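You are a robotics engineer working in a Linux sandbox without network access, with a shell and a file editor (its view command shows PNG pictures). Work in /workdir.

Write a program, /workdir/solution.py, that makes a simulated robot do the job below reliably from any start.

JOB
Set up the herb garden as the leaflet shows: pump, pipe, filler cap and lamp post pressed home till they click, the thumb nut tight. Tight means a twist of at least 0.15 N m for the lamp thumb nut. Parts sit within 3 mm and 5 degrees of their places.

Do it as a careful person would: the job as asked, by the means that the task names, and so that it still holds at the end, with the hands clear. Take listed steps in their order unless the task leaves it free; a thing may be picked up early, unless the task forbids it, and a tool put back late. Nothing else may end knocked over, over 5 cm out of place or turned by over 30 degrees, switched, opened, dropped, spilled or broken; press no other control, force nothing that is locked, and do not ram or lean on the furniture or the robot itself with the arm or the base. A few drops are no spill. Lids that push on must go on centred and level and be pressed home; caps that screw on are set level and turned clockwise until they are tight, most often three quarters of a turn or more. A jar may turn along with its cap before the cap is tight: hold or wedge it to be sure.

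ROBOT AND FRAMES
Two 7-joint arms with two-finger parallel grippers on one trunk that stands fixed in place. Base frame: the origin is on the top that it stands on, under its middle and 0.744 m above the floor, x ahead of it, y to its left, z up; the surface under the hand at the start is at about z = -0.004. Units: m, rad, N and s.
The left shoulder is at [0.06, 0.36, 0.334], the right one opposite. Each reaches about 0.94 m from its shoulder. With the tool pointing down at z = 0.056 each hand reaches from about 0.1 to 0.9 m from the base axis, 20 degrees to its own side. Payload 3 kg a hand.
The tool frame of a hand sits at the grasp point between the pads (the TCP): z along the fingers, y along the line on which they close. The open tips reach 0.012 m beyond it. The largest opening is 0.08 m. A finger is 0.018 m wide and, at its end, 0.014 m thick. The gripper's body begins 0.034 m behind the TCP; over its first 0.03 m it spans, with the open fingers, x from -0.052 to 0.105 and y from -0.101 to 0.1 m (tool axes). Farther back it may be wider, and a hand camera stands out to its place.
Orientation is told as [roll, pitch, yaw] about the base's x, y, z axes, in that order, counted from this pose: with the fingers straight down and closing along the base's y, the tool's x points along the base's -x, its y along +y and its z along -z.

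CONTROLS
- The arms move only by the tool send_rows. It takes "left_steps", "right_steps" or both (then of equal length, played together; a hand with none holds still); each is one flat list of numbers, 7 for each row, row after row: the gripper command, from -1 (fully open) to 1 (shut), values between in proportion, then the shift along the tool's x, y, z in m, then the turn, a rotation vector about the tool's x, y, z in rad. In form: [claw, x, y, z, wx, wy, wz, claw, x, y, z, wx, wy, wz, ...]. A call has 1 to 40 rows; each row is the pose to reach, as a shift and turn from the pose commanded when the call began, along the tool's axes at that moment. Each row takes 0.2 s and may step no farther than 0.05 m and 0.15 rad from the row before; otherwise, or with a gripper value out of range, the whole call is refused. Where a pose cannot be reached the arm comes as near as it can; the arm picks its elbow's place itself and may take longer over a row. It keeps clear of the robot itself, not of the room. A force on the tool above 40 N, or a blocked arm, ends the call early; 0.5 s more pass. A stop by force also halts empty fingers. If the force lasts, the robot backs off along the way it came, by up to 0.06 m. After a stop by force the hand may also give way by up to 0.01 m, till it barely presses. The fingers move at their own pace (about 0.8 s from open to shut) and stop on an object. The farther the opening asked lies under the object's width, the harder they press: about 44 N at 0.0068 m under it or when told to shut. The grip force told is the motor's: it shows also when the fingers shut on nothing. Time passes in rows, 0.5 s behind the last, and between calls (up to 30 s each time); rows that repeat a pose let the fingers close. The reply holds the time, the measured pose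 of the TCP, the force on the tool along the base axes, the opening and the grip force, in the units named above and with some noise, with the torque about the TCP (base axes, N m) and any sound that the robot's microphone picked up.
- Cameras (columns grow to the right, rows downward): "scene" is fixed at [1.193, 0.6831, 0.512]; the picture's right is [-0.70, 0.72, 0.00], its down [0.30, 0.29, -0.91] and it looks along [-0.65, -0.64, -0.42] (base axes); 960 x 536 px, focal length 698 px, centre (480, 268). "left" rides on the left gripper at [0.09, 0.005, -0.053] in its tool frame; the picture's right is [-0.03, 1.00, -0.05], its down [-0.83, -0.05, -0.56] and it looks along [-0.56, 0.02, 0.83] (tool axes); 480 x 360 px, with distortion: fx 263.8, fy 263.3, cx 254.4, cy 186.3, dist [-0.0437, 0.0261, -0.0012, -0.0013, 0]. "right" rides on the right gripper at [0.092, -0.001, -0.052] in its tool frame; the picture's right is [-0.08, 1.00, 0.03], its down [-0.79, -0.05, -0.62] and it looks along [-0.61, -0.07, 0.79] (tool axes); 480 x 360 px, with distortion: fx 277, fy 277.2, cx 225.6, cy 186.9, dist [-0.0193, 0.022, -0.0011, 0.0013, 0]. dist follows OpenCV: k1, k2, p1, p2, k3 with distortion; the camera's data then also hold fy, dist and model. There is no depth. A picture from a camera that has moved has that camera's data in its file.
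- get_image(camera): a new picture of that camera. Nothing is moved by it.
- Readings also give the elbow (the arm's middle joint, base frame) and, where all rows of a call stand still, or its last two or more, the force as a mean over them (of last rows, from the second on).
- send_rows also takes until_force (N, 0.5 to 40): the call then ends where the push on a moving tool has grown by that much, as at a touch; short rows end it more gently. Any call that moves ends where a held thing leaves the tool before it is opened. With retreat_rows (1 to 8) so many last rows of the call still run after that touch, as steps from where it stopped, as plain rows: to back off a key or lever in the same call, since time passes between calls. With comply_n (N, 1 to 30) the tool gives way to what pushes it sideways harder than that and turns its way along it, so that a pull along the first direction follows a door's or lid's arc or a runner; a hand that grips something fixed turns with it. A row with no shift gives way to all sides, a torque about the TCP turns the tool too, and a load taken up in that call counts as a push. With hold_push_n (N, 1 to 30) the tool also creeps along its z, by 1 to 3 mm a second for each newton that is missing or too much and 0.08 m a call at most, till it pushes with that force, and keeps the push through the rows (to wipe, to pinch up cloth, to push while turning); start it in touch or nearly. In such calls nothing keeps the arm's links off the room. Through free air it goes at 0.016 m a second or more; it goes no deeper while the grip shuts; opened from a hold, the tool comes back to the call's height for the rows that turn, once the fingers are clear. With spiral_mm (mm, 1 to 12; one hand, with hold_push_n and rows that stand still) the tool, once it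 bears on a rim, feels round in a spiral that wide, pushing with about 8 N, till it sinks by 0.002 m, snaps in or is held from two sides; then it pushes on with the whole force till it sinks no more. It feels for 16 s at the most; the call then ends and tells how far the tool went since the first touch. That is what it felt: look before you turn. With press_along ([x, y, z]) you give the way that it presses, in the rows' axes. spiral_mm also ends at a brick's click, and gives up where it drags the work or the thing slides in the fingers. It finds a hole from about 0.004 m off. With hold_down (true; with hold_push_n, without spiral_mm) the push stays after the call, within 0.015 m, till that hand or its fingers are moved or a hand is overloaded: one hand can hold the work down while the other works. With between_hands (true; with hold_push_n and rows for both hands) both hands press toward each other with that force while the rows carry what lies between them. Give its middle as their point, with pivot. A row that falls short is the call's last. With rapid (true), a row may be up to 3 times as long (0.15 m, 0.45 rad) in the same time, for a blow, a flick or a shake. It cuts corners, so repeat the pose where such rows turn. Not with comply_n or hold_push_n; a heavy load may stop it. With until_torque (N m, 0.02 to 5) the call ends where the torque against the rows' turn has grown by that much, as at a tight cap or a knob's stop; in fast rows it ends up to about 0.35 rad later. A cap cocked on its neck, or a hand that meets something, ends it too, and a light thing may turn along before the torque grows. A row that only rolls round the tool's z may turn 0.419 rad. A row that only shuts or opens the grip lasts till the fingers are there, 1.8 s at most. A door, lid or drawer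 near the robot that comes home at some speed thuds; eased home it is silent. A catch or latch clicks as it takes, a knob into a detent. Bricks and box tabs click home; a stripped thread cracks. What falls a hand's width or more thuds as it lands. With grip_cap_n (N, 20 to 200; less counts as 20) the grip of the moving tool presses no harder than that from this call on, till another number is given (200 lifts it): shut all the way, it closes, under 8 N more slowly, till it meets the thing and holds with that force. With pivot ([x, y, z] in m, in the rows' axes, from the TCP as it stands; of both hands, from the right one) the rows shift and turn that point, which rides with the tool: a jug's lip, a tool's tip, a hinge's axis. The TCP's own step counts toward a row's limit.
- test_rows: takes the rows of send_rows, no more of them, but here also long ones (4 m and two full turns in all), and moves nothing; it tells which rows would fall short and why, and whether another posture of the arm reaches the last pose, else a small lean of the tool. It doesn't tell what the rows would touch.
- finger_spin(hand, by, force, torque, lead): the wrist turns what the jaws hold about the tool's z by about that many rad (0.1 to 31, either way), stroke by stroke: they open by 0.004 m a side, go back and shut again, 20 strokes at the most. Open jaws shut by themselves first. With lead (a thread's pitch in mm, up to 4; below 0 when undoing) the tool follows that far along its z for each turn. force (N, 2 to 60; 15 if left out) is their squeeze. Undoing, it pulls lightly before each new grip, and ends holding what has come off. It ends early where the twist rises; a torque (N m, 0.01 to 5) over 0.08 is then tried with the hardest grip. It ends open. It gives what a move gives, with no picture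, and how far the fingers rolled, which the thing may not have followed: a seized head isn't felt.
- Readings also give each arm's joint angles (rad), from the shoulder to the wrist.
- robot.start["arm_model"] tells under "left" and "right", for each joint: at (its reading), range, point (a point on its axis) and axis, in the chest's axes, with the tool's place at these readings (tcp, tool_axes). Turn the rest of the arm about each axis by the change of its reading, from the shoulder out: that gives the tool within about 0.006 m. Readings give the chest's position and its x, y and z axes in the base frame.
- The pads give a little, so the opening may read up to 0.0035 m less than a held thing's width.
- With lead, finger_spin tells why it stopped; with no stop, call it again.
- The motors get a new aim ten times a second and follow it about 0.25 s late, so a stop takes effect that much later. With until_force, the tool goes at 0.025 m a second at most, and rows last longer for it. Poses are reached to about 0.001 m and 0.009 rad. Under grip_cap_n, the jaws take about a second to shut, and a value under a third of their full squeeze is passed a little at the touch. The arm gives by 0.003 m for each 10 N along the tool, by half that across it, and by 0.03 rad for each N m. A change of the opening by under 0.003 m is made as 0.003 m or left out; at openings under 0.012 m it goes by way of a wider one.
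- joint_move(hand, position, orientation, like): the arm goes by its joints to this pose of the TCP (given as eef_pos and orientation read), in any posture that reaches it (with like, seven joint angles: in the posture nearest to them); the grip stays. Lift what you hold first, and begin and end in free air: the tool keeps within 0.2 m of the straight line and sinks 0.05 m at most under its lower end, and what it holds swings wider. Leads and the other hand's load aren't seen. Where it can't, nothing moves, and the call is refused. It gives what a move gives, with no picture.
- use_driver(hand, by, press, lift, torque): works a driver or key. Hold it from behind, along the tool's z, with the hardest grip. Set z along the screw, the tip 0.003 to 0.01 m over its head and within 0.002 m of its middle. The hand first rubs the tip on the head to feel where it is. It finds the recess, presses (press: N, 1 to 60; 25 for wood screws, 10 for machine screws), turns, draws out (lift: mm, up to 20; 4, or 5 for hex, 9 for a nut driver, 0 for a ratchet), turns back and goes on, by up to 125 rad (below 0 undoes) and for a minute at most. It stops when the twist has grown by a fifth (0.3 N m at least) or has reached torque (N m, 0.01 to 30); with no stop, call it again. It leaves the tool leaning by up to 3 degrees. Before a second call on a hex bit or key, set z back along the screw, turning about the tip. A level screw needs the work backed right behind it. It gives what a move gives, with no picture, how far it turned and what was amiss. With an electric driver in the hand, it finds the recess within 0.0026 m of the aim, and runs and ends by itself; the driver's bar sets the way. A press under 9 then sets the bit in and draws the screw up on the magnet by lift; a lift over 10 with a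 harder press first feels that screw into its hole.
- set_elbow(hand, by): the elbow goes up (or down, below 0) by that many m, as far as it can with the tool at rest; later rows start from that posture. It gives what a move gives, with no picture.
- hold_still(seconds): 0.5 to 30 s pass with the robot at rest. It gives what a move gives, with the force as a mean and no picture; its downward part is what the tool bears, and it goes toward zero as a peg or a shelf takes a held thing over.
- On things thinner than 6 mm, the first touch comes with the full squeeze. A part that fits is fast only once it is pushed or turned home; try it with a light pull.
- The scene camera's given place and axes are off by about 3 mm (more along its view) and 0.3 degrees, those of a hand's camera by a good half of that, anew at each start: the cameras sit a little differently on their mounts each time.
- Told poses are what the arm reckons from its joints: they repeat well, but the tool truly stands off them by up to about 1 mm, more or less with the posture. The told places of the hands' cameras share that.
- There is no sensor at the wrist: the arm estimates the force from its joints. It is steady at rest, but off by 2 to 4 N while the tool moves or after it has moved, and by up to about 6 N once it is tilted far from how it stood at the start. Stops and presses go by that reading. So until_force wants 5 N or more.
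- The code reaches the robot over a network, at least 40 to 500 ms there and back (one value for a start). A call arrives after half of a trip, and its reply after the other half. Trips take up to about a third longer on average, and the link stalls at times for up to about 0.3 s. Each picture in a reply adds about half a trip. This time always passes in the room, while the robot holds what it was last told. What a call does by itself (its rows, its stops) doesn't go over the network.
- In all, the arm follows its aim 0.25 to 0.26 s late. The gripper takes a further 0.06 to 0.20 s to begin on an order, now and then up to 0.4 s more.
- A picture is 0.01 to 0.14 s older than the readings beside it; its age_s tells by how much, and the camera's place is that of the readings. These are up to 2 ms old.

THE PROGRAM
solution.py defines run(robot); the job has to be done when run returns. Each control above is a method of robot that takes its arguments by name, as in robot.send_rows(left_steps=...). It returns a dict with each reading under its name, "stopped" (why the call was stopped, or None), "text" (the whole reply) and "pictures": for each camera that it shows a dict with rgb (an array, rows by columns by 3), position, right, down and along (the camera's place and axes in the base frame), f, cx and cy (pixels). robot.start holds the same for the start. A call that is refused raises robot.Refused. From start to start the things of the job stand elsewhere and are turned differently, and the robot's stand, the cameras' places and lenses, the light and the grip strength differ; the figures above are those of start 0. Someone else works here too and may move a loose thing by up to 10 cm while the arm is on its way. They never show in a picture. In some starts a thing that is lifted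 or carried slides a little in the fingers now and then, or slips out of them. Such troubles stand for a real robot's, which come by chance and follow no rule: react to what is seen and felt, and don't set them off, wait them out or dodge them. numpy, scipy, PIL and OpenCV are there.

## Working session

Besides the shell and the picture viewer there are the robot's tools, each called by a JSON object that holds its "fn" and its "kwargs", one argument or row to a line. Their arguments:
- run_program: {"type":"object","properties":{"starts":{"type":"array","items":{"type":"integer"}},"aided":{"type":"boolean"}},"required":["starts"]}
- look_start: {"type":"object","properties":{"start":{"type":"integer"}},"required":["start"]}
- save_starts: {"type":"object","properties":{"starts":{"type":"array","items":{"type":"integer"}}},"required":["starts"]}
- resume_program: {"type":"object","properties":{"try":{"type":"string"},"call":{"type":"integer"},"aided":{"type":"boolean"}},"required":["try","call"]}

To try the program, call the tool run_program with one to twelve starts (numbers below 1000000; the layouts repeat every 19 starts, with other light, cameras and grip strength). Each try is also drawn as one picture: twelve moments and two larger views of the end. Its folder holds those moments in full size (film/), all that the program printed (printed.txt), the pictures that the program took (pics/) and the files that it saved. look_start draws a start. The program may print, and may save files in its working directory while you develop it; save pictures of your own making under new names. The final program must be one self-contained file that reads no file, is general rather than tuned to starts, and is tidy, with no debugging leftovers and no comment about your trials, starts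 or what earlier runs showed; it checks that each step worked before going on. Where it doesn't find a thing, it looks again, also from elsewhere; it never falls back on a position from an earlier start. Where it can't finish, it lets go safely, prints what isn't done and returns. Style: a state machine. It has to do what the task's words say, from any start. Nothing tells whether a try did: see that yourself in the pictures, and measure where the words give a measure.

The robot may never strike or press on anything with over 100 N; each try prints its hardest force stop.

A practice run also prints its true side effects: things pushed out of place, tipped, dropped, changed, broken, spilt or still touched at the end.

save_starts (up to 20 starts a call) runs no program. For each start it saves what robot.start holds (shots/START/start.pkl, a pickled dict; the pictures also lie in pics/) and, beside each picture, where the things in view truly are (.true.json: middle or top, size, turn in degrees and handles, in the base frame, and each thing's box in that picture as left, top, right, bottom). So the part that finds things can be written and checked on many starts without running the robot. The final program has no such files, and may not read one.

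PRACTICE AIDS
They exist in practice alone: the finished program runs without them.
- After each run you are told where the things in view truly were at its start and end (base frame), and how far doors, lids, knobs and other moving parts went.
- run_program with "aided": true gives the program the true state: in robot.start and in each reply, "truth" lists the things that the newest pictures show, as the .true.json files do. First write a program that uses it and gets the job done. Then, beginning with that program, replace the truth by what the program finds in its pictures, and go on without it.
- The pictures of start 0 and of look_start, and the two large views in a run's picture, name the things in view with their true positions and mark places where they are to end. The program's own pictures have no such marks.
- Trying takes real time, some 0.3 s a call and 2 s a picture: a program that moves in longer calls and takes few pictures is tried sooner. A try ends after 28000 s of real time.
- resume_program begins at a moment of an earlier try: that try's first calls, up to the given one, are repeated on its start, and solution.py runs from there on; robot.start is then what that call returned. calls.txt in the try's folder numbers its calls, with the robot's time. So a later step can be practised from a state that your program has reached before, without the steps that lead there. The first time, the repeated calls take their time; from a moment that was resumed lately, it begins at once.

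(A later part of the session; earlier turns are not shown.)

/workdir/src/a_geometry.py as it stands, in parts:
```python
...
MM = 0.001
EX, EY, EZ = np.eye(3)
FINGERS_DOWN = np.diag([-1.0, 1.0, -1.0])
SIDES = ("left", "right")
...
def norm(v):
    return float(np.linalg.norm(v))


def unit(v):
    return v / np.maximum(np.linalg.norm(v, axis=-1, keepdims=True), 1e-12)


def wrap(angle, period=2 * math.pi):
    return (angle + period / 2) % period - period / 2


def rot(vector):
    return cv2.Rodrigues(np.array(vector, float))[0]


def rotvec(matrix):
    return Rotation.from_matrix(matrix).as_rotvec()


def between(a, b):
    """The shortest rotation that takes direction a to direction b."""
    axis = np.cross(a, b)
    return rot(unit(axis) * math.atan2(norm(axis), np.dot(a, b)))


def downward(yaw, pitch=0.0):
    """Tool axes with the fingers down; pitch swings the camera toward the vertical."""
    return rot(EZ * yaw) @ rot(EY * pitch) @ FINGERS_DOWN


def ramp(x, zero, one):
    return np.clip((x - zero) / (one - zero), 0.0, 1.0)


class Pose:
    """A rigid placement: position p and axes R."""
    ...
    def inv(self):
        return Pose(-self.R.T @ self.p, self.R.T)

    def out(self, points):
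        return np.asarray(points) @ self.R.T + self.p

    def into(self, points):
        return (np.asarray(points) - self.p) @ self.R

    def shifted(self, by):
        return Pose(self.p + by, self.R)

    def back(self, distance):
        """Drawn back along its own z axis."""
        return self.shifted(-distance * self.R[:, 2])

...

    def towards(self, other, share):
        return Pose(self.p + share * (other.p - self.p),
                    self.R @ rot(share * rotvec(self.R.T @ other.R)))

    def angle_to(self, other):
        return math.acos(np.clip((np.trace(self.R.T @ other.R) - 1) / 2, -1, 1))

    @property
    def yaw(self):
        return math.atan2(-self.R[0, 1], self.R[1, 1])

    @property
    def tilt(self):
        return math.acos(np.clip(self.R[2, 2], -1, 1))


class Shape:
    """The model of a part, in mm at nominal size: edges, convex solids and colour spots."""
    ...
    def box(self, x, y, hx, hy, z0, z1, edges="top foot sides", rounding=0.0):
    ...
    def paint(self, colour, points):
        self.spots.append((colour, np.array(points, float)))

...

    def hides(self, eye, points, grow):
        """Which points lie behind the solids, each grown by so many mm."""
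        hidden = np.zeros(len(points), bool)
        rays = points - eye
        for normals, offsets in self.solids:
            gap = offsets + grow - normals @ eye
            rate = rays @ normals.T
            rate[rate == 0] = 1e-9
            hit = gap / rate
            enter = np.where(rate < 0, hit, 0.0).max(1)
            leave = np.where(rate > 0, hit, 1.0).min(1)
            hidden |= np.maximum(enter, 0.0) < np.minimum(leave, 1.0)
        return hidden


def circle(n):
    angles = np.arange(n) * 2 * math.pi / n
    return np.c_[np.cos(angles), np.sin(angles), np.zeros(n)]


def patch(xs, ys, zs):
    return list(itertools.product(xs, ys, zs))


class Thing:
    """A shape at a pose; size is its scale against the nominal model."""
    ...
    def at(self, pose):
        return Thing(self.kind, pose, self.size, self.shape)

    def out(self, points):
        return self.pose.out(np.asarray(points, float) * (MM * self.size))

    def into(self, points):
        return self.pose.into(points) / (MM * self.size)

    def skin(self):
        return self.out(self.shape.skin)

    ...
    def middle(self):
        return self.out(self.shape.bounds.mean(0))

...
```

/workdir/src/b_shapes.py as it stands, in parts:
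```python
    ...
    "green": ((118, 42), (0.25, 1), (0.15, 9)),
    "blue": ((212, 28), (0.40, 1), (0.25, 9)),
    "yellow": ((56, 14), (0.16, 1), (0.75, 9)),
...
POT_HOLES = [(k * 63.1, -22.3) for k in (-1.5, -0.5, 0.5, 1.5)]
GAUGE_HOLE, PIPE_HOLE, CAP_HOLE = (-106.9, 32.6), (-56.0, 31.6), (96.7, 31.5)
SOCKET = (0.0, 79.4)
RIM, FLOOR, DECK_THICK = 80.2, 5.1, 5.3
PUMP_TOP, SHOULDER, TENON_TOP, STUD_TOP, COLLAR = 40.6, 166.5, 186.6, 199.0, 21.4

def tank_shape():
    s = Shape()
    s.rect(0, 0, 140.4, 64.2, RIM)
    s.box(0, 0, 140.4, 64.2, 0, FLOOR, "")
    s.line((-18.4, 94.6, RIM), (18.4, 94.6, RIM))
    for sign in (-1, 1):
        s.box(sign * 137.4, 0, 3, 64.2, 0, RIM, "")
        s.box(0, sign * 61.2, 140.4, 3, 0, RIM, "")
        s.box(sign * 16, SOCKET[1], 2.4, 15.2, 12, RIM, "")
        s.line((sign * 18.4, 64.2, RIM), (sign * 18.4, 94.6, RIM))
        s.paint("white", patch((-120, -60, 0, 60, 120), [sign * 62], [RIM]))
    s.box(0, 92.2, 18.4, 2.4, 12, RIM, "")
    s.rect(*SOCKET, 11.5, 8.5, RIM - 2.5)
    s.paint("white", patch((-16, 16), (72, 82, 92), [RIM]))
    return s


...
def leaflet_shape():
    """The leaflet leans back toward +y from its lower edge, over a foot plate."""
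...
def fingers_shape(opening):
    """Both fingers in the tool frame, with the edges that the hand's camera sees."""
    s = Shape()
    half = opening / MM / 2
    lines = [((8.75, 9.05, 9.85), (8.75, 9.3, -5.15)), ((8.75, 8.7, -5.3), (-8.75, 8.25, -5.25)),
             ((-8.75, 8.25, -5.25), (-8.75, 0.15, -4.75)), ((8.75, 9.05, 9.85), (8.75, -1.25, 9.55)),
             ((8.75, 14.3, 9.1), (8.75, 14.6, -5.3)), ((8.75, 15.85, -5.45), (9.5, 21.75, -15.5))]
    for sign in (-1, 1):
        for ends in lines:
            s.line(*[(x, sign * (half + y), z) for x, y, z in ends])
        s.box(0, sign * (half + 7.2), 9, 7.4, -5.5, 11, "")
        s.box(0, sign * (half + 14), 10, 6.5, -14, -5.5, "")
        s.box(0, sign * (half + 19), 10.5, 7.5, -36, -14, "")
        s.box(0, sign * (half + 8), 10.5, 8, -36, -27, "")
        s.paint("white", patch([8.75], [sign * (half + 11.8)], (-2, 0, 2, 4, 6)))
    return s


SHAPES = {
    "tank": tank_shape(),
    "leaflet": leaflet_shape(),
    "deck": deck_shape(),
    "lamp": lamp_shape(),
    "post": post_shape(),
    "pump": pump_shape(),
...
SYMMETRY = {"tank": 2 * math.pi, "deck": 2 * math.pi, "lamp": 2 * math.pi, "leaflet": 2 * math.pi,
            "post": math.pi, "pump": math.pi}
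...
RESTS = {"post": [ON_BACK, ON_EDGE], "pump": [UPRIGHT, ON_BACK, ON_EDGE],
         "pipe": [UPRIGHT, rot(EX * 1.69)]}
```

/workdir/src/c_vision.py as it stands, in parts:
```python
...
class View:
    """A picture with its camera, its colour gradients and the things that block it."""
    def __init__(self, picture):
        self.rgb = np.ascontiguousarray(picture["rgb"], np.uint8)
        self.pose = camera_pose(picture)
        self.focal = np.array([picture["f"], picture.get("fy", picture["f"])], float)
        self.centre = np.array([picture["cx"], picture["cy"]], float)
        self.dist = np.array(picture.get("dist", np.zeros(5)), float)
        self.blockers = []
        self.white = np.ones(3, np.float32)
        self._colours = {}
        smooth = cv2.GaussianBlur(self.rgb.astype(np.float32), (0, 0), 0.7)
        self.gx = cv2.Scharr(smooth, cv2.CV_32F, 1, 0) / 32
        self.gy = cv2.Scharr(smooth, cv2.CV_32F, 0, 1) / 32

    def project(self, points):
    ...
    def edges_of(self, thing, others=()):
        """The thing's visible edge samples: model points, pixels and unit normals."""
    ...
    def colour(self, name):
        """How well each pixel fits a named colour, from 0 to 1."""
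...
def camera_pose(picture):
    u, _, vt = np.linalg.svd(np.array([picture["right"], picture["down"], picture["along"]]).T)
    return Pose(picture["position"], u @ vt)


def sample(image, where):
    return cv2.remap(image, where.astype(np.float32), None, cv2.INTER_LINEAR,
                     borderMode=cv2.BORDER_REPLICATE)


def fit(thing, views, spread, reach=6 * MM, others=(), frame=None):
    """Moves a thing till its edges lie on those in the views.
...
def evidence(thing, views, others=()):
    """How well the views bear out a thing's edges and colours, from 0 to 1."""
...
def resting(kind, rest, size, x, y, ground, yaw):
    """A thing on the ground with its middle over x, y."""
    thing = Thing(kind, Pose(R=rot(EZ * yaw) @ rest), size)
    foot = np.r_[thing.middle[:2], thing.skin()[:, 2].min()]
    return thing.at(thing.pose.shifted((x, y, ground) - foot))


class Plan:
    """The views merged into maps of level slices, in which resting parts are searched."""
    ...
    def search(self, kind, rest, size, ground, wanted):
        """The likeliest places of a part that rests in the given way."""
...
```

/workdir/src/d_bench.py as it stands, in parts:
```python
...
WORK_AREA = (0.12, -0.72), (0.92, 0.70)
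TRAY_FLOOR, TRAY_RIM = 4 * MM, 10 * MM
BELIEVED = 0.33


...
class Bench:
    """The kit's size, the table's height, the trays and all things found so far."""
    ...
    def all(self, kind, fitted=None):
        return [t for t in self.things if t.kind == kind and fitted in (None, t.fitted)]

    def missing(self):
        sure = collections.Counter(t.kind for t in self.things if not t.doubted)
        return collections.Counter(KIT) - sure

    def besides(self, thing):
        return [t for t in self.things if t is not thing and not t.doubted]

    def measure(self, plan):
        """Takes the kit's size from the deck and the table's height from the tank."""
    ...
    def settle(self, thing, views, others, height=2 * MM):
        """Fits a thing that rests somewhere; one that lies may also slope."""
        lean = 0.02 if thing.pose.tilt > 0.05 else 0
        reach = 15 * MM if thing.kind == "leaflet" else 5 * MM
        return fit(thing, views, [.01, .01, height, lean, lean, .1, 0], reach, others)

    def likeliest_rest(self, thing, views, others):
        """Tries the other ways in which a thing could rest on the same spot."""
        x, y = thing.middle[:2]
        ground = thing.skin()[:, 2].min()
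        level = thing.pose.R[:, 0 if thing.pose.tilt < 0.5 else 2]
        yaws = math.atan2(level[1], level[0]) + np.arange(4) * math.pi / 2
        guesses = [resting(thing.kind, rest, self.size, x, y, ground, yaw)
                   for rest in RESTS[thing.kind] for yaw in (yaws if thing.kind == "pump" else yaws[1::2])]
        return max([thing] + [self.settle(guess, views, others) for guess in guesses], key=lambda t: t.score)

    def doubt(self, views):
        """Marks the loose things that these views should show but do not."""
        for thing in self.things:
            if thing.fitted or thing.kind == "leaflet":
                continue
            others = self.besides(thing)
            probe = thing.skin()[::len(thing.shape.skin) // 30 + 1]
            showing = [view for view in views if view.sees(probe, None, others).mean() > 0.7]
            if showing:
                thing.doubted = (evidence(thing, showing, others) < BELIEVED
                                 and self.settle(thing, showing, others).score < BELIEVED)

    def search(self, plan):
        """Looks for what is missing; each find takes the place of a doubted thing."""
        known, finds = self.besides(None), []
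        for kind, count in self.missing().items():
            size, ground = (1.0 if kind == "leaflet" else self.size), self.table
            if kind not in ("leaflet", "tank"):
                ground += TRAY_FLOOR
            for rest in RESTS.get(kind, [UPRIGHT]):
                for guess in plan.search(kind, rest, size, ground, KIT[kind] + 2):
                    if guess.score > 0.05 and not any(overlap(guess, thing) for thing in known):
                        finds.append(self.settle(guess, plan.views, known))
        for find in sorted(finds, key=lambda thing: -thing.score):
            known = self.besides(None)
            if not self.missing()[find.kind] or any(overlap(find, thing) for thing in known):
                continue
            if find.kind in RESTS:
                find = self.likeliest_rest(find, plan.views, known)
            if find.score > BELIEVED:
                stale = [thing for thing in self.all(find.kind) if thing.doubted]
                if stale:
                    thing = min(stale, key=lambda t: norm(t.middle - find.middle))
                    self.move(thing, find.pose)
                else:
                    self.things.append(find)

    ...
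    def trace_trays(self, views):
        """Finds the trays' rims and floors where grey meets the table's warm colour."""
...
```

View /workdir/tmp/m.png

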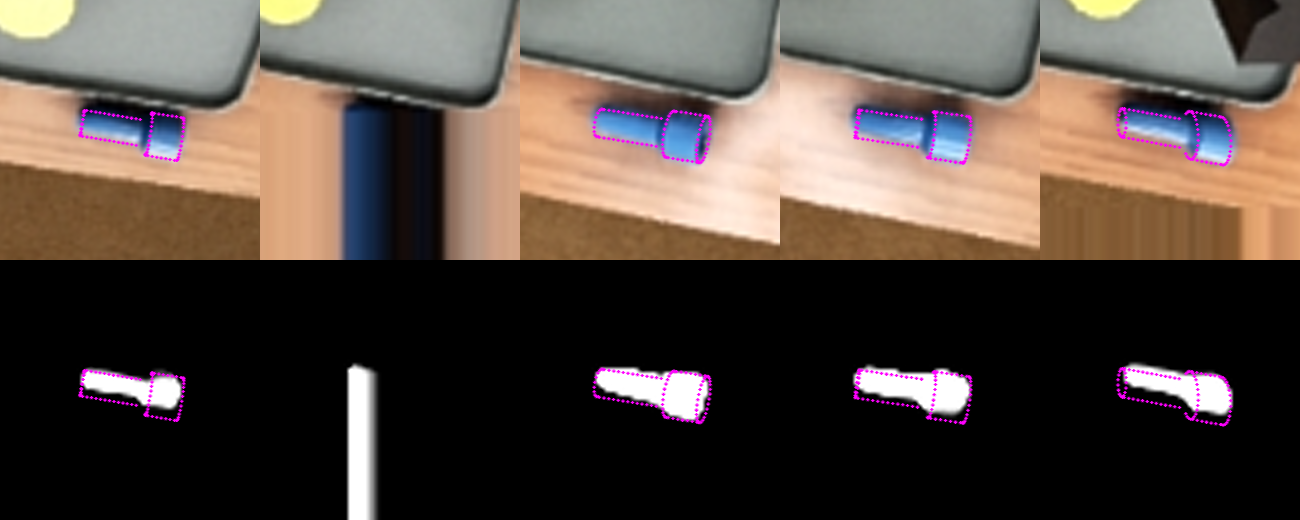

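```bash
cd /workdir && python3 - <<'E'
s=open('src/b_shapes.py').read()
s=s.replace('''"blue": ((212, 28), (0.40, 1)''','''"blue": ((212, 28), (0.30, 1)''')
s=s.replace("RIM, FLOOR, DECK_THICK = 80.2, 5.1, 5.3","RIM, LEDGE, FLOOR, SOCKET_FLOOR, DECK_THICK = 80.2, 71.0, 5.1, 15.0, 5.3")
s=s.replace('''        s.paint("white", patch([8.75], [sign * (half + 11.8)], (-2, 0, 2, 4, 6)))
    return s
''','''        s.paint("white", patch([8.75], [sign * (half + 11.8)], (-2, 0, 2, 4, 6)))
    return s


def hand_shape():
    s = Shape()
    for (x0, y0, z0), (x1, y1, z1) in HAND_BOXES:
        s.box((x0 + x1) / 2, (y0 + y1) / 2, (x1 - x0) / 2, (y1 - y0) / 2, z0, z1, "")
    return s
''')
s=s.replace('''    "leaflet": leaflet_shape(),''','''    "hand": hand_shape(),
    "leaflet": leaflet_shape(),''')
s=s.replace('''

def tank_shape():''','''
# Palm, camera and wrist in the tool frame, by their low and high corners.
HAND_BOXES = [((-33, -104, -300), (33, 104, -34)), ((-56, -30, -300), (128, 30, -30)),
              ((-70, -70, -300), (70, 70, -110))]


def tank_shape():''',1)
open('src/b_shapes.py','w').write(s)
s=open('src/d_bench.py').read()
a=s.index("    def likeliest_rest"); b=s.index("    def doubt")
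s=s[:a]+'''    def likeliest_rest(self, thing, views, others):
        """Tries the other ways and heights in which a thing could rest on the same spot."""
        def best(guesses):
            return max([thing] + [self.settle(guess, views, others) for guess in guesses],
                       key=lambda guess: guess.score)

        if thing.kind in RESTS:
            x, y = thing.middle[:2]
            level = thing.pose.R[:, 0 if abs(thing.pose.R[2, 2]) > 0.7 else 2]
            yaws = math.atan2(level[1], level[0]) + np.arange(4) * math.pi / 2
            thing = best(resting(thing.kind, rest, self.size, x, y, thing.foot, yaw)
                         for rest in RESTS[thing.kind]
                         for yaw in (yaws if thing.kind == "pump" else yaws[1::2]))
        if thing.score < 0.6:
            thing = best(thing.at(thing.pose.shifted(EZ * (self.table + level - thing.foot)))
                         for level in (0, TRAY_FLOOR, TRAY_RIM))
        return thing

'''+s[b:]
s=s.replace('''            if find.kind in RESTS:
                find = self.likeliest_rest(find, plan.views, known)
            if find.score > BELIEVED:''','''            find = self.likeliest_rest(find, plan.views, known)
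            if believed(find.kind, find.score):''')
s=s.replace('''                thing.doubted = (evidence(thing, showing, others) < BELIEVED
                                 and self.settle(thing, showing, others).score < BELIEVED)''','''                thing.doubted = not (believed(thing.kind, evidence(thing, showing, others))
                                     or believed(thing.kind, self.settle(thing, showing, others).score))''')
s=s.replace('''BELIEVED = 0.33
''','''

def believed(kind, score):
    """The glossy pipe has weak edges, but nothing else has its colour."""
    return score > (0.22 if kind == "pipe" else 0.36)
''')
s=s.replace('''            size, ground = (1.0 if kind == "leaflet" else self.size), self.table
            if kind not in ("leaflet", "tank"):
                ground += TRAY_FLOOR
''','''            size = 1.0 if kind == "leaflet" else self.size
            ground = self.table + (0 if kind in ("leaflet", "tank") else TRAY_FLOOR / 2)
''')
open('src/d_bench.py','w').write(s)
s=open('src/a_geometry.py').read()
s=s.replace('''    def hides(self, eye, points, grow):
        eye, points''','''    @property
    def foot(self):
        return self.skin()[:, 2].min()

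    def hides(self, eye, points, grow):
        eye, points''')
open('src/a_geometry.py','w').write(s)
s=open('src/c_vision.py').read()
s=s.replace('''    foot = np.r_[thing.middle[:2], thing.skin()[:, 2].min()]
    return thing.at(thing.pose.shifted((x, y, ground) - foot))''','''    return thing.at(thing.pose.shifted((x, y, ground) - np.r_[thing.middle[:2], thing.foot]))''')
open('src/c_vision.py','w').write(s)
E
cat > src/e_arm.py <<'E'
# --------------------------------------------------------------------------
# One arm
# --------------------------------------------------------------------------

WIDE_OPEN = 0.08
TIPS = 11 * MM


class Trouble(Exception):
    """A step did not go as meant."""


def room(tool, opening, points, load=None):
    """How far each piece of the hand, and its load, stays from the points."""
    half = opening / MM / 2
    boxes = list(HAND_BOXES)
    for thick, end in ((15, TIPS / MM), (22, -6), (27, -15)):
        boxes += [((-10, half, -36), (10, half + thick, end)), ((-10, -half - thick, -36), (10, -half, end))]
    boxes = np.array(boxes) * MM
    if load:
        boxes = np.vstack([boxes, [[load.skin().min(0), load.skin().max(0)]]])
    local = tool.into(points[np.abs(points[:, :2] - tool.p[:2]).max(1) < 0.24]).astype(np.float32)
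    gaps = np.full(len(boxes), 0.03)
    for index, (low, high) in enumerate(boxes):
        near = local[local[:, 2] < high[2] + 0.03]
        gap = np.maximum(np.maximum(low - near, near - high), 0)
        if not load and high[2] == TIPS:
            gap[:, 2] *= 4  # the tips feel their way down, so they need less room below
        gaps[index] = math.sqrt((gap ** 2).sum(1).min(initial=0.03 ** 2))
    return gaps


def eased(steps):
    """Shares of a way of so many full steps, with a gentle start and end."""
    count = int(steps) + 3
    speeds = np.minimum(np.minimum(np.arange(1, count + 1), np.arange(count, 0, -1)), 3)
    return np.cumsum(speeds) / speeds.sum()


class Arm:
    """Moves, grips and looks with one hand. Its load is a thing placed in the tool frame."""

    def __init__(self, robot, side):
        self.robot, self.side = robot, side
        self.sign = 1 if side == "left" else -1
        self.shoulder = np.array([0.06, 0.36 * self.sign, 0.334])
        self.home = Pose((0.42, 0.42 * self.sign, 0.33), downward(0))
        self.claw, self.load = -1.0, None
        self.read(robot.start)
        self.mount = self.pose.inv() @ camera_pose(robot.start["pictures"][side])
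        self.mount_error, self.white = np.zeros(3), np.ones(3, np.float32)

    def read(self, reply):
        key = self.side + "_"
        axes = Rotation.from_euler("xyz", reply[key + "orientation"]).as_matrix() @ FINGERS_DOWN
        self.pose = Pose(reply[key + "eef_pos"], axes)
        self.width = reply[key + "gripper_width"]
        self.force = np.array(reply[key + "contact_force"])
        return reply

    # Seeing

    def picture(self):
        return self.robot.get_image(camera=self.side)["pictures"][self.side]

    def view(self, picture):
        view = View(picture)
        tool = view.pose @ self.mount.inv()
        view.pose, view.white = tool @ self.mount.shifted(self.mount_error), self.white
        view.tool = tool
        view.blockers = [Thing("fingers", tool, 1, fingers_shape(self.width))]
        if self.load:
            view.blockers.append(self.load.at(tool @ self.load.pose))
        return view

    def look(self):
        return self.view(self.picture())

    def calibrate(self, pictures):
        """Finds the camera's true place and its white from the open fingers in the pictures."""
        view = View({**pictures[0], "rgb": np.mean([picture["rgb"] for picture in pictures], 0)})
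        view.pose = self.mount
        shape, fits = fingers_shape(WIDE_OPEN), []
        shape.solids = []
        for offset in sorted(itertools.product(np.linspace(-5, 5, 5) * MM, repeat=3), key=norm):
            fits.append(fit(Thing("fingers", Pose(offset), 1, shape), [view], [.003] * 3 + [0] * 4, 3 * MM))
            if len(fits) >= 7 and max(f.score for f in fits) > 0.72:
                break
        fingers = max(fits, key=lambda f: f.score)
        if fingers.score > 0.55:
            spots = fingers.out(np.vstack([points for _, points in shape.spots]))
            white = np.median(sample(view.rgb.astype(np.float32), view.project(spots)[None])[0], 0)
            self.mount_error, self.white = -fingers.pose.p, white / white.mean()

    # Reach

    def polar(self, tool):
        """Bearing, radius, height, lean (two numbers) and the wrist's twist from its middle."""
        x, y, _ = tool.p - self.shoulder
        bearing = math.atan2(y, x)
        axes = rot(-EZ * bearing) @ tool.R
        lean = between(-EZ, axes[:, 2])
        twist = wrap(Pose(R=lean.T @ axes).yaw + self.sign * math.pi / 4)
        return np.r_[bearing, math.hypot(x, y), tool.p[2], rotvec(lean)[:2], twist]

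    def from_polar(self, polar):
        bearing, radius, height, lean_x, lean_y, twist = polar
        turn = rot(EZ * bearing)
        place = self.shoulder * (1, 1, 0) + turn @ (radius, 0, height)
        return Pose(place, turn @ rot((lean_x, lean_y, 0)) @ downward(twist - self.sign * math.pi / 4))

    def strain(self, tool):
        """The cost of a pose that is near the arm's limits."""
        x, y, z = tool.back(0.21).p - self.shoulder
        stretch, twist = math.hypot(math.hypot(x, y) - 0.088, z), abs(self.polar(tool)[5])
        if not 0.16 < stretch < 0.712 or twist > 2.8:
            return math.inf
        return (6 * ramp(stretch, 0.24, 0.16) ** 2 + 4 * ramp(stretch, 0.66, 0.712) ** 2
                + 3 * ramp(twist, 2.3, 2.8) ** 2 + 0.1 * twist + 2 * max(stretch - 0.4, 0))

    def reaches(self, *poses):
        start, end = self.polar(self.pose), self.polar(poses[0])
        way = [self.from_polar(start + share * (end - start)) for share in np.linspace(0.2, 1, 5)]
        reply = self.robot.test_rows(**self.rows(way + list(poses[1:])))
        return "every row is in reach" in reply["text"]

    # Moving

    def rows(self, poses):
        steps = [self.pose.inv() @ pose for pose in poses]
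        return {self.side + "_steps": [float(number) for step in steps
                                       for number in (self.claw, *step.p, *rotvec(step.R))]}

    def send(self, poses, **options):
        return self.read(self.robot.send_rows(**self.rows(poses), **options))

    def follow(self, poses):
        """Moves through free air."""
        for first in range(0, len(poses), 40):
            part = poses[first:first + 40]
            stopped = self.send(part, rapid=True)["stopped"]
            if stopped or norm(self.pose.p - part[-1].p) > 0.012:
                raise Trouble(f"the {self.side} hand fell short: {stopped or 'out of reach'}")

    def move(self, goal):
        """Goes straight to a pose."""
        steps = max(norm(goal.p - self.pose.p) / 0.04, self.pose.angle_to(goal) / 0.15)
        self.follow([self.pose.towards(goal, share) for share in eased(steps)])

    def travel(self, goal, obstacles):
        """Goes up, across at a height that is clear of the obstacles, and down to a pose."""
        start, end = self.polar(self.pose), self.polar(goal)
        up, over = start.copy(), end.copy()
        for height in max(start[2], end[2]) + np.arange(0, 0.4, 0.015):
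            up[2] = over[2] = height
            shares = np.linspace(0, 1, 2 * int(self.length(up, over)) + 2)
            if all(room(self.from_polar(up + share * (over - up)), self.width, obstacles, self.load).min() > 0.02
                   for share in shares):
                break
        legs = [(a, b) for a, b in ((start, up), (up, over), (over, end)) if self.length(a, b) > 0.01]
        self.follow([self.from_polar(a + share * (b - a)) for a, b in legs
                     for share in eased(self.length(a, b))] or [goal])

    def length(self, a, b):
        """The rows that it takes from one polar pose to another."""
        change = b - a
        way = norm((change[0] * max(a[1], b[1]), change[1], change[2]))
        turn = norm((change[3], change[4], change[0] + change[5]))
        return max(way / 0.08, turn / 0.3) * (1.4 if self.load else 1)

    def feel(self, goal, step=4 * MM, force=6):
        """Goes straight toward a pose and tells whether it touched something on the way."""
        count = min(int(norm(goal.p - self.pose.p) / step) + 1, 40)
        way = [self.pose.towards(goal, (row + 1) / count) for row in range(count)]
        return bool(self.send(way, until_force=force)["stopped"])

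    def push(self, force, rows=5, **options):
        """Presses straight down."""
        down = [float(number) for number in -self.pose.R[2]]
        return self.send([self.pose] * rows, hold_push_n=force, press_along=down, **options)

    # Gripping

    def set_opening(self, opening):
        """Takes effect with the next move."""
        self.claw = 1 - 2 * min(opening, WIDE_OPEN) / WIDE_OPEN

    def shut(self, force):
        self.claw = 1.0
        self.send([self.pose] * 2, grip_cap_n=force)

    def let_go(self, extra=9 * MM):
        self.set_opening(self.width + extra)
        self.load = None
        self.send([self.pose] * 2)


E
cat > src/f_grips.py <<'E'
# --------------------------------------------------------------------------
# Grips
# --------------------------------------------------------------------------

Grip = collections.namedtuple("Grip", "pose width style cost")
Choice = collections.namedtuple("Choice", "cost arm grip opening use")

# From above: where the fingertips come (x, y, z), and the width across x and across y.
# None: it cannot be taken that way. A single width: it is round there.
TOP_HOLDS = {
    "pump": ((0, 0, PUMP_TOP + 1), 9.2), "pipe": ((0, 0, 29), 11.6),
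    "deck": ((0, 17.3, 10), (None, 8.2)), "pot": ((0, 0, 42.6), 37.8),
    "plug": ((0, 0, 50), 25.8), "dome": ((0, 0, 17), 47.2),
    "cap": ((0, 0, 10.5), 34.2), "gauge": ((0, 0, 58.5), 24.4),
    "post": ((0, 0, SHOULDER + 1), (14.3, 12.2)), "lamp": ((0, -30, 3), (24.4, None)),
    "nut": ((0, 0, 3), 27.6),
}

# From the side: the heights at which the fingers may close, with the widths there.
SIDE_HOLDS = {
    "pump": [(17, (44.8, 36.8))],
    "pipe": [(6, 19.2), (30, 11.6)],
    "post": [(z, (22.4, 16.3)) for z in (90, 110, 70, 130, 50)],
}

GENTLE, FIRM = 20, 200
SQUEEZE = collections.defaultdict(lambda: FIRM, pot=GENTLE, plug=GENTLE, dome=GENTLE, gauge=GENTLE)


def spins(width):
    """The turns about a part's z that the fingers may have, each with the width then."""
    if np.isscalar(width):
        return [(angle, width) for angle in np.arange(24) * math.pi / 12]
    return [(k * math.pi / 2, width[1 - k % 2]) for k in range(4) if width[1 - k % 2]]


def top_grips(part, pitches=(0, 0.25, -0.25, 0.5, -0.5)):
    tips, widths = TOP_HOLDS[part.kind]
    for (spin, width), pitch in itertools.product(spins(widths), pitches):
        lift = TIPS * math.cos(pitch) + 9 * MM * abs(math.sin(pitch))
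        place = np.array(tips) * part.size * MM + EZ * lift
        yield Grip(Pose(place, downward(spin, pitch)), width * part.size * MM, "top", 8 * abs(pitch))


def side_grips(part):
    """Grips on a lying part. With the camera toward its foot, the other hand can take its top."""
    down = unit(-part.pose.R[2] * (1, 1, 0))
    for rank, (height, widths) in enumerate(SIDE_HOLDS.get(part.kind, ())):
        along, width = down, widths
        if not np.isscalar(widths):
            axis = np.abs(down).argmax()
            along, width = np.eye(3)[axis] * np.sign(down[axis]), widths[1 - axis]
        centre = EZ * height * part.size * MM
        lowest = max(part.foot + TIPS + 2 * MM - part.pose.out(centre)[2], 0)
        free_top = TOP_HOLDS[part.kind][0][2] - height > 20
        for camera, raised in itertools.product((-EZ, EZ), np.arange(4) * 2.5 * MM):
            pose = Pose(centre, np.c_[camera, np.cross(along, camera), along]).back(lowest + raised)
            style = "side" if camera[2] < 0 and free_top and lowest + raised < 8 * MM else "other"
            yield Grip(pose, width * part.size * MM, style, 0.5 * rank + raised / MM)


def crowding(tool, opening, obstacles):
    """The cost of a pose that leaves the hand little room."""
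    gaps = room(tool, opening, obstacles)
    return 5 * (ramp(gaps, 8 * MM, 0) ** 2).sum() + 40 * (gaps < 0.5 * MM).sum()


def seated_poses(kind, seat):
    """All poses in which a part looks the same in its seat."""
    period = SYMMETRY.get(kind, math.pi / 12)
    return [seat @ Pose(R=rot(EZ * angle)) for angle in np.arange(0, 6.2, period)]


E
cat > src/g_job.py <<'E'
# --------------------------------------------------------------------------
# The job
# --------------------------------------------------------------------------

# The leaflet's steps: the part, what takes it, its places there, how deep it
# goes in (mm) and whether it has to click.
Step = collections.namedtuple("Step", "kind host places depth clicks")
POT_FOOT = DECK_THICK - 39.4
STEPS = [
    Step("pump", "tank", [(*PIPE_HOLE, FLOOR)], 10, True),
    Step("pipe", "pump", [(0, 0, PUMP_TOP)], 9.4, True),
    Step("deck", "tank", [(0, 0, LEDGE)], 20, False),
    Step("pot", "deck", [(*hole, POT_FOOT) for hole in POT_HOLES], 39.4, False),
    Step("plug", "deck", [(*hole, POT_FOOT + 2) for hole in POT_HOLES], 48, False),
    Step("dome", "deck", [(*hole, POT_FOOT + 41.6) for hole in POT_HOLES], 20, False),
    Step("cap", "deck", [(*CAP_HOLE, DECK_THICK - 9)], 9, True),
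    Step("gauge", "deck", [(*GAUGE_HOLE, DECK_THICK - 56)], 56, False),
    Step("post", "tank", [(*SOCKET, SOCKET_FLOOR)], RIM - SOCKET_FLOOR, True),
    Step("lamp", "post", [(0, 0, SHOULDER)], STUD_TOP - SHOULDER, False),
    Step("nut", "lamp", [(0, 0, COLLAR)], STUD_TOP - SHOULDER - COLLAR, False),
]

# Where each hand looks from to cover its half of the bench: x, y to its own side, pitch.
SURVEY_STOPS = [(0.45, 0.42, 0.45), (0.68, 0.42, 0.35), (0.68, 0.14, 0.35), (0.48, 0.12, 0.45),
                (0.42, 0.25, 0.75)]


class State(enum.Enum):
    SURVEY = "survey"
    CHOOSE = "choose"
    APPROACH = "approach"
    GRASP = "grasp"
    HAND_OVER = "hand_over"
    SET_ASIDE = "set_aside"
    CARRY = "carry"
    INSERT = "insert"
    CHECK = "check"
    RECOVER = "recover"
    FINISH = "finish"
    END = "end"


class Job:
    """The state machine. Each state is a method that returns the next state."""

    def __init__(self, robot):
        self.robot = robot
        self.arms = [Arm(robot, side) for side in SIDES]
        self.bench = Bench()
        self.todo = [(step, place) for step in STEPS for place in step.places]
        self.state = State.SURVEY
        self.arm, self.part, self.place, self.choice = self.arms[0], None, None, None
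        self.seated, self.surveys, self.troubles = None, 0, 0

    def run(self):
        while self.state is not State.END:
            try:
                self.state = getattr(self, self.state.value)()
            except (Trouble, self.robot.Refused) as trouble:
                print(f"{self.state.value}: {trouble}")
                self.state = State.END if self.state is State.FINISH else State.RECOVER

    @property
    def step(self):
        return self.todo[0][0]

    @property
    def other(self):
        return self.arms[self.arm is self.arms[0]]

    def seat(self, place):
        host, tank = self.bench.all(self.step.host)[0], self.bench.all("tank")[0]
        return Pose(host.out(place), tank.pose.R)

    def park(self, arm):
        if norm(arm.pose.p - arm.home.p) > 0.02:
            arm.travel(arm.home, self.bench.obstacles())

    def use(self, arm):
        self.arm = arm
        self.park(self.other)

    # States

    def survey(self):
        """Looks over the whole bench with both hands."""
        bench, views = self.bench, []
        for arm in self.arms:
            self.use(arm)
            arm.set_opening(WIDE_OPEN)
            pictures = []
            for x, y, pitch in SURVEY_STOPS:
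                arm.travel(Pose((x, y * arm.sign, 0.31), downward(0, pitch)), bench.obstacles())
                pictures.append(arm.picture())
            if not self.surveys:
                arm.calibrate(pictures)
            views += [arm.view(picture) for picture in pictures]
        self.surveys += 1
        plan = Plan(views, *WORK_AREA)
        if not bench.size:
            bench.measure(plan)
        if not bench.size:
            raise Trouble("the tank and the deck are not to be seen")
        bench.doubt(views)
        bench.search(plan)
        bench.trace_trays(views)
        return State.CHOOSE

    def choose(self):
        """Takes the easiest part of the step next; parts and places are paired from right to left."""
        if not self.todo:
            return State.FINISH
        parts = sorted((t for t in self.bench.all(self.step.kind, False) if not t.doubted),
                       key=lambda part: part.middle[1])
        places = sorted((place for step, place in self.todo if step is self.step),
                        key=lambda place: self.seat(place).p[1])
        if not parts:
            raise Trouble(f"no {self.step.kind} is to be seen")
        self.part, self.place = min(zip(parts, places), key=lambda pair: self.choices(*pair)[0].cost)
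        return State.APPROACH

    def approach(self):
        """Looks at the part from afar and from near, as it may have been moved."""
        part, views = self.part, []
        for distance in (0.15, 0.05):
            self.choice = self.reachable(self.choices(part, self.place, self.choice if views else None))
            self.use(self.choice.arm)
            self.arm.set_opening(max(self.choice.opening, 0 if views else 0.06))
            tool = part.pose @ self.choice.grip.pose
            self.arm.travel(tool.back(distance), self.bench.obstacles())
            views.append(self.arm.look())
            if not self.review(views[-1], part):
                return State.APPROACH
            others = self.bench.besides(part)
            seen = self.bench.settle(part, views, others, 0.3 * MM if len(views) == 1 else 1 * MM)
            seen = self.bench.likeliest_rest(seen, views, others) if part.kind in RESTS else seen
            turned = part.pose.R[:, 2] @ seen.pose.R[:, 2] < 0.9
            part.pose = min(seated_poses(part.kind, seen.pose), key=part.pose.angle_to)
            if turned:
                return State.APPROACH
        return State.GRASP

    def grasp(self):
        arm, part, grip = self.arm, self.part, self.choice.grip
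        tool = part.pose @ grip.pose
        arm.move(tool.back(0.035))
        if arm.feel(tool):
            short = norm(arm.pose.p - tool.p)
            if short > 5 * MM:
                raise Trouble(f"the fingers met something above the {part.kind}")
            arm.move(arm.pose.back(1 * MM))
        arm.shut(SQUEEZE[part.kind])
        if abs(arm.width + 1 * MM - grip.width) > 4 * MM:
            raise Trouble(f"the fingers did not close on the {part.kind}")
        self.take(arm, part, grip)
        self.bench.things.remove(part)
        arm.move(arm.pose.shifted(EZ * 0.05))
        return self.choice.use

    def hand_over(self):
        """One hand holds a part out by its side, and the other takes it by its top."""
        giver, taker = self.arm, self.other
        obstacles = self.bench.obstacles()
        offer = Pose((0.52, 0.02 * giver.sign, 0.32), downward(-giver.sign * math.pi / 2, -math.pi / 4))
        natural = Pose(R=downward(-taker.sign * math.pi / 2, -math.pi / 4))
        giver.travel(offer, obstacles)
        part = giver.load.at(giver.pose @ giver.load.pose)
        grip = min(top_grips(part, [0]), key=lambda g: natural.angle_to(part.pose @ g.pose))
        taker.set_opening(0.06)
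        taker.travel((part.pose @ grip.pose).back(0.13), obstacles)
        views = []
        for distance, aside in ((0.09, 0.0), (0.04, 0.03)):
            taker.move(part.pose @ grip.pose @ Pose((aside, 0, -distance)))
            views.append(self.watch(taker, giver))
            part = fit(part, views, [.002, .002, .002, .01, .05, .01, 0], frame=giver.pose)
        if not believed(part.kind, part.score):
            raise Trouble(f"the {part.kind} is not where the fingers took it")
        taker.set_opening(grip.width + 0.016)
        taker.move((part.pose @ grip.pose).back(0.03))
        taker.feel(part.pose @ grip.pose)
        taker.shut(SQUEEZE[part.kind])
        if abs(taker.width + 1 * MM - grip.width) > 4 * MM:
            raise Trouble(f"the other hand did not get the {part.kind}")
        self.take(taker, part, grip)
        giver.let_go(0.02)
        giver.move(giver.pose.back(0.1))
        self.use(taker)
        return State.CARRY

    def carry(self):
        """Brings the part over its seat, and measures both from two heights."""
        arm, step, bench = self.arm, self.step, self.bench
        obstacles = bench.obstacles()
        _, turn = self.best_seating(arm, arm.load, arm.width, self.place, obstacles)
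        views = []
        for lift in (0.10, 0.015):
            tool = self.seating_tool(turn).shifted(EZ * (step.depth * bench.size * MM + lift))
            if views:
                arm.move(tool)
            else:
                arm.travel(tool, obstacles)
            if step.kind == "deck":
                if views:
                    self.align_from_aside()
                views.append(None)
                continue
            views.append(arm.look())
            self.measure_load(views[-1])
            self.measure_host(views)
        self.seated = self.seating_tool(turn)
        return State.INSERT

    def insert(self):
        arm, step, seated = self.arm, self.step, self.seated
        depth = step.depth * self.bench.size * MM
        arm.move(seated.shifted(EZ * (depth + 5 * MM)))
        touched = arm.feel(seated.shifted(EZ * (depth - 6 * MM)), 1.5 * MM)
        if not touched and depth > 15 * MM:
            touched = arm.feel(seated.shifted(EZ * 5 * MM))
        if not touched:
            arm.feel(seated.shifted(-EZ * 4 * MM), 1.5 * MM)
        if step.kind == "nut":
            arm.read(self.robot.finger_spin(hand=arm.side, by=25, torque=0.25, lead=1))
        elif step.clicks:
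            arm.push(28, spiral_mm=4)
        elif arm.pose.p[2] - seated.p[2] > 3 * MM:
            arm.push(8, spiral_mm=4)
        self.part.pose = arm.pose @ arm.load.pose
        self.bench.things.append(self.part)
        arm.let_go()
        arm.move(arm.pose.shifted(EZ * 0.05))
        return State.CHECK

    def check(self):
        part, view = self.part, self.arm.look()
        seat = self.seat(self.place)
        part.pose = min(seated_poses(part.kind, part.pose), key=seat.angle_to)
        seen = fit(part, [view], [.001, .001, .002, .005, .005, .02, 0], others=self.bench.besides(part))
        part.pose, part.fitted = seen.pose, True
        self.todo.remove((self.step, self.place))
        return State.CHOOSE

    def recover(self):
        return State.FINISH

    def finish(self):
        for arm in self.arms:
            arm.let_go()
            self.park(arm)
        if self.todo:
            print("Not done:", ", ".join(step.kind for step, _ in self.todo))
        return State.END

    # Planning

    def choices(self, part, place, former=None):
        """The ways to pick a part up, the best first."""
        obstacles = self.bench.obstacles(part)
        grips = top_grips(part) if part.pose.tilt < 0.6 else side_grips(part)
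        if former:
            grips = [grip for grip in grips if grip.pose.angle_to(former.grip.pose) < 0.6]
        onward, found = {}, []
        for grip in grips:
            tool = part.pose @ grip.pose
            crowd, opening = min((crowding(tool, grip.width + extra, obstacles) + cost, grip.width + extra)
                                 for extra, cost in ((14 * MM, 0), (7 * MM, 1.5)))
            for arm in [former.arm] if former else self.arms:
                cost, use = 15, State.SET_ASIDE
                if grip.style == "side":
                    cost, use = 0, State.HAND_OVER
                elif grip.style == "top" and not (part.kind == "nut" and grip.cost):
                    key = arm.side, grip.cost, round(grip.pose.yaw, 2) * (part.kind in SYMMETRY)
                    if key not in onward:
                        onward[key] = self.best_seating(arm, part.at(grip.pose.inv()), grip.width, place, obstacles)
                    if onward[key][0] < 35:
                        cost, use = onward[key][0], State.CARRY
                found.append(Choice(grip.cost + crowd + arm.strain(tool) + cost, arm, grip, opening, use))
        return sorted(found, key=lambda choice: choice.cost)

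    def reachable(self, choices):
        for choice in choices[:25]:
            tool = self.part.pose @ choice.grip.pose
            if choice.cost < math.inf:
                self.use(choice.arm)
                if choice.arm.reaches(tool.back(0.15), tool, tool.shifted(EZ * 0.12)):
                    return choice
        raise Trouble(f"the {self.part.kind} is out of reach")

    def best_seating(self, arm, load, width, place, obstacles):
        """The cost of seating a load, and the part's best turn against its seat."""
        seat, tank = self.seat(place), self.bench.all("tank")[0]
        options = []
        for turn in seated_poses(load.kind, Pose()):
            tool = seat @ turn @ load.pose.inv()
            cost = arm.strain(tool)
            if cost < math.inf:
                cost += crowding(tool, width + 9 * MM, obstacles)
            if load.kind in ("pump", "pipe"):
                cost += 1 + tool.R[:, 0] @ tank.pose.R[:, 1]  # the tank's wall hides the seat
            options.append((cost, turn))
        return min(options, key=lambda option: option[0])

    def seating_tool(self, turn):
        return self.seat(self.place) @ turn @ self.arm.load.pose.inv()

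    # Measuring

    def review(self, view, wanted):
        """Brings the bench up to date with a view. Tells whether the wanted thing is where it was."""
        before = wanted.middle
        self.bench.doubt([view])
        if any(thing.doubted and norm(thing.middle - before) < 0.2 for thing in self.bench.things):
            self.bench.search(Plan([view], before[:2] - 0.24, before[:2] + 0.24))
        if wanted.doubted:
            raise Trouble(f"the {wanted.kind} is gone")
        return norm(wanted.middle - before) < 5 * MM

    def take(self, arm, part, grip):
        """Notes a part as the arm's load; the closing fingers have centred and squared it."""
        held = arm.pose.inv() @ part.pose
        fingers = held @ grip.pose
        arm.load = part.at(held.turned(between(fingers.R[:, 1], EY), fingers.p).shifted(-fingers.p * EY))

    def watch(self, watcher, holder):
        view = watcher.look()
        view.blockers += [Thing("hand", holder.pose, 1),
                          Thing("fingers", holder.pose, 1, fingers_shape(holder.width))]
        return view

    def measure_load(self, view):
        """Sees how the part lies in the fingers, where it may have slid."""
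        arm = self.arm
        load = view.blockers.pop()
        spin = 0.05 if load.kind == "pump" else 0.001
        seen = fit(load, [view], [.0003, .0003, .002, .002, .02, spin, 0], frame=view.tool)
        view.blockers.append(seen)
        if not believed(seen.kind, seen.score):
            raise Trouble(f"the {seen.kind} is not in the fingers as it was")
        arm.load = seen.at(view.tool.inv() @ seen.pose)

    def measure_host(self, views):
        bench = self.bench
        tank, host = bench.all("tank")[0], bench.all(self.step.host)[0]
        for thing in [tank] + [host] * (host is not tank):
            lean = 0.01 if thing.kind in ("post", "lamp") else 0
            seen = fit(thing, views, [.003, .003, .0005, lean, lean, .02, 0], 4 * MM, bench.besides(thing))
            if not believed(seen.kind, seen.score):
                raise Trouble(f"the {thing.kind} is not where it was")
            bench.move(thing, seen.pose)

    def align_from_aside(self):
        """The deck hides the tank from its own hand, so the other hand looks at both."""
        arm, watcher, bench = self.arm, self.other, self.bench
        tank, deck = bench.all("tank")[0], arm.load.at(arm.pose @ arm.load.pose)
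        views = []
        for bearing in (1.2, 1.75):
            bearing *= watcher.sign
            place = tank.pose.p + (0.25 * math.cos(bearing), 0.25 * math.sin(bearing), 0.27)
            watcher.set_opening(WIDE_OPEN)
            watcher.travel(Pose(place, downward(bearing + math.pi, -0.35)), bench.obstacles())
            views.append(self.watch(watcher, arm))
        deck = fit(deck, views, [.002, .002, .001, .003, .01, .005, 0], frame=arm.pose)
        seen = fit(tank, views, [.003, .003, .001, 0, 0, .02, 0], 4 * MM, [deck] + bench.besides(tank))
        bench.move(tank, seen.pose)
        arm.load = deck.at(arm.pose.inv() @ deck.pose)


def run(robot):
    Job(robot).run()
E
cat > dev/hooks.py <<'E'


# ======================= development hooks (not in the final file) =======================
import sys as _sys, types as _types, pickle as _pickle, os as _os, time as _time, json as _json, traceback as _tb
_G=globals()
class _P(_pickle.Pickler):
    def persistent_id(s,o):
        if isinstance(o,_Robot): return ('robot',)
        if isinstance(o,Shape):
            for k,v in SHAPES.items():
                if v is o: return ('shape',k)
        if isinstance(o,Step): return ('step',o.kind)
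        if isinstance(o,State): return ('state',o.value)
        if isinstance(o,type) and _G.get(o.__name__) is o: return ('cls',o.__name__)
class _U(_pickle.Unpickler):
    def persistent_load(s,i):
        return {'robot':lambda:s.robot,'shape':lambda:SHAPES[i[1]],'step':lambda:[t for t in STEPS if t.kind==i[1]][0],'state':lambda:State(i[1]),'cls':lambda:_G[i[1]]}[i[0]]()
_L=[None]
def _log(*a):
    if _L[0]: print(*a,file=_L[0],flush=True)
def _f(v,k=1,d=1): return '('+','.join(f'{x*k:.{d}f}' for x in v)+')'
class _Robot:
    def __init__(s,r): s._r=r; s.start=r.start; s.Refused=r.Refused; s.n=0; s.clock=r.start.get('clock',0); s.truth=None
    def __getattr__(s,name):
        fn=getattr(s._r,name)
        def call(**kw):
            s.n+=1; r=fn(**kw); s.clock=r.get('clock',s.clock); s.truth=r.get('truth',s.truth)
            if name=='get_image': _log(f'  {s.n} look',kw['camera']); return r
            side=kw.get('hand') or ('left' if 'left_steps' in kw else 'right')
            opt={k:v for k,v in kw.items() if not k.endswith('steps') and k not in('rapid','press_along','hand')}
            extra=[l for l in r['text'].split('\n') if not l.startswith(('clock','left_','right_','chest','left joints','right joints','truth'))]
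            if name=='test_rows':
                if 'every row' not in r['text']: _log(f'  {s.n} test',r['text'][:160])
                return r
            _log(f"  {s.n} t{s.clock:.0f} {side[0].upper()}{'' if name=='send_rows' else name} n{len(kw.get(side+'_steps',[]))//7} {opt or ''} p{_f(r[side+'_eef_pos'],1e3)} F{_f(r[side+'_contact_force'],1,0)} w{r[side+'_gripper_width']*1e3:.1f} g{r[side+'_grip_force']:.0f}",*(['>>']+extra if extra else []))
            return r
        return call
def _overlay(thing,views,others,name):
    ims=[]
    for v in views[-2:]:
        im=cv2.resize(v.rgb,None,fx=2,fy=2,interpolation=cv2.INTER_CUBIC)
        for q in v.edges_of(thing,others)[1]: cv2.circle(im,tuple(np.round(((q+.5)*2-.5)*4).astype(int).tolist()),4,(255,0,255),-1,cv2.LINE_AA,2)
        cv2.putText(im,f'{name} {thing.score:.2f}',(5,25),0,.8,(0,255,0),2); ims.append(im)
    cv2.imwrite(f'ov/{name}.jpg',ims[-1][...,::-1])
def _hook(robot):
    fit0=fit
    def fit_(thing,views,spread,reach=6*MM,others=(),frame=None):
        r=fit0(thing,views,spread,reach,others,frame)
        st=[f.name for f in _tb.extract_stack()]
        if not {'search','measure','calibrate','doubt','likeliest_rest'}&set(st):
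            fr=frame or Pose(thing.middle); ch=r.pose@thing.pose.inv()
            _log(f'    fit {st[-2]} {thing.kind} s{r.score:.2f} d{_f((ch.out(fr.p)-fr.p)@fr.R,1e3)} a{_f(rotvec(ch.R)@fr.R,57.3)} -> p{_f(r.pose.p,1e3)} tilt{r.pose.tilt*57.3:.1f}')
            _overlay(r,views,others,f'{robot.n:04d}_{thing.kind}')
        return r
    _G['fit']=fit_
def run(robot):
    robot=_Robot(robot); _L[0]=open('log.txt','w'); _os.makedirs('ov',exist_ok=True); _os.makedirs('st',exist_ok=True); _hook(robot)
    cfg=_json.load(open('/workdir/dev/cfg.json'))
    if robot.clock>0:
        u=_U(open(cfg['resume'],'rb')); u.robot=robot; job=u.load(); robot.n=int(_os.path.basename(cfg['resume'])[:4])
        near=lambda st,p:min(st.places,key=lambda q:norm(np.subtract(p,q)[:2]))
        job.todo=[(st,near(st,p)) for st,p in job.todo]
        if job.place is not None: job.place=near(job.step,job.place)
    else: job=Job(robot)
    t0=_time.time()
    for s in State:
        if hasattr(job,s.value):
            def wrap_(s=s,fn=getattr(Job,s.value)):
                def go(job):
                    kind=job.step.kind if job.todo else '-'
                    if s is State.CHOOSE and kind==cfg.get('stop'): return State.END
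                    if s is State.RECOVER and cfg.get('halt'): return State.END
                    _P(open(f'st/{robot.n:04d}_{s.value}_{kind}.pkl','wb')).dump(job)
                    _log(f'{s.value.upper()} {kind} call {robot.n} t{robot.clock:.0f} wall{_time.time()-t0:.0f}')
                    if s is State.GRASP:
                        c=job.choice; tool=job.part.pose@c.grip.pose; _log(f'    choice {c.arm.side} cost{c.cost:.1f} {c.use.value} w{c.grip.width*1e3:.1f} open{c.opening*1e3:.0f} gc{c.grip.cost:.1f} tool{_f(tool.p,1e3)} polar{_f(c.arm.polar(tool),1,2)}')
                    if s is State.INSERT: _log(f'    seated{_f(job.seated.p,1e3)} polar{_f(job.arm.polar(job.seated),1,2)} seat{_f(job.seat(job.place).p,1e3)}')
                    try: nxt=fn(job)
                    except (Trouble,robot.Refused) as e: _log('!! TROUBLE',e); raise
                    if s is State.SURVEY: _log(f'    size {job.bench.size:.3f} table {job.bench.table*1e3:.1f} missing {dict(job.bench.missing())}',*[_f(a.mount_error,1e3) for a in job.arms])
                    return nxt
                return go
            setattr(Job,s.value,wrap_())
    job.run()
    _P(open(f'st/{robot.n:04d}_end.pkl','wb')).dump(job)
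E
cat > dev/build.sh <<'E'
#!/bin/bash
# usage: dev/build.sh '{"stop":"pot","halt":1,"resume":"..."}'  |  dev/build.sh final
cd /workdir
if [ "$1" = final ]; then cat src/*.py > solution.py; else echo "${1:-{\}}" > dev/cfg.json; cat src/*.py dev/hooks.py > solution.py; fi
python3 -c "import solution" && wc -l solution.py; rm -rf __pycache__
E
chmod +x dev/build.sh; sed -i 's/        self.blockers = \[\]/        self.tool, self.blockers = None, []/' src/c_vision.py; dev/build.sh '{"halt":1}'; cat runs/007_start1/calls.txt | head -12
```

```text
1594 solution.py
1 0.1 s test_rows
2 0.2 s test_rows
3 0.3 s test_rows
4 0.4 s test_rows
5 0.6 s test_rows
6 0.7 s test_rows
7 0.8 s test_rows
8 0.9 s test_rows
9 4.3 s send_rows
10 5.8 s send_rows
11 8.2 s send_rows
12 9.8 s send_rows
```

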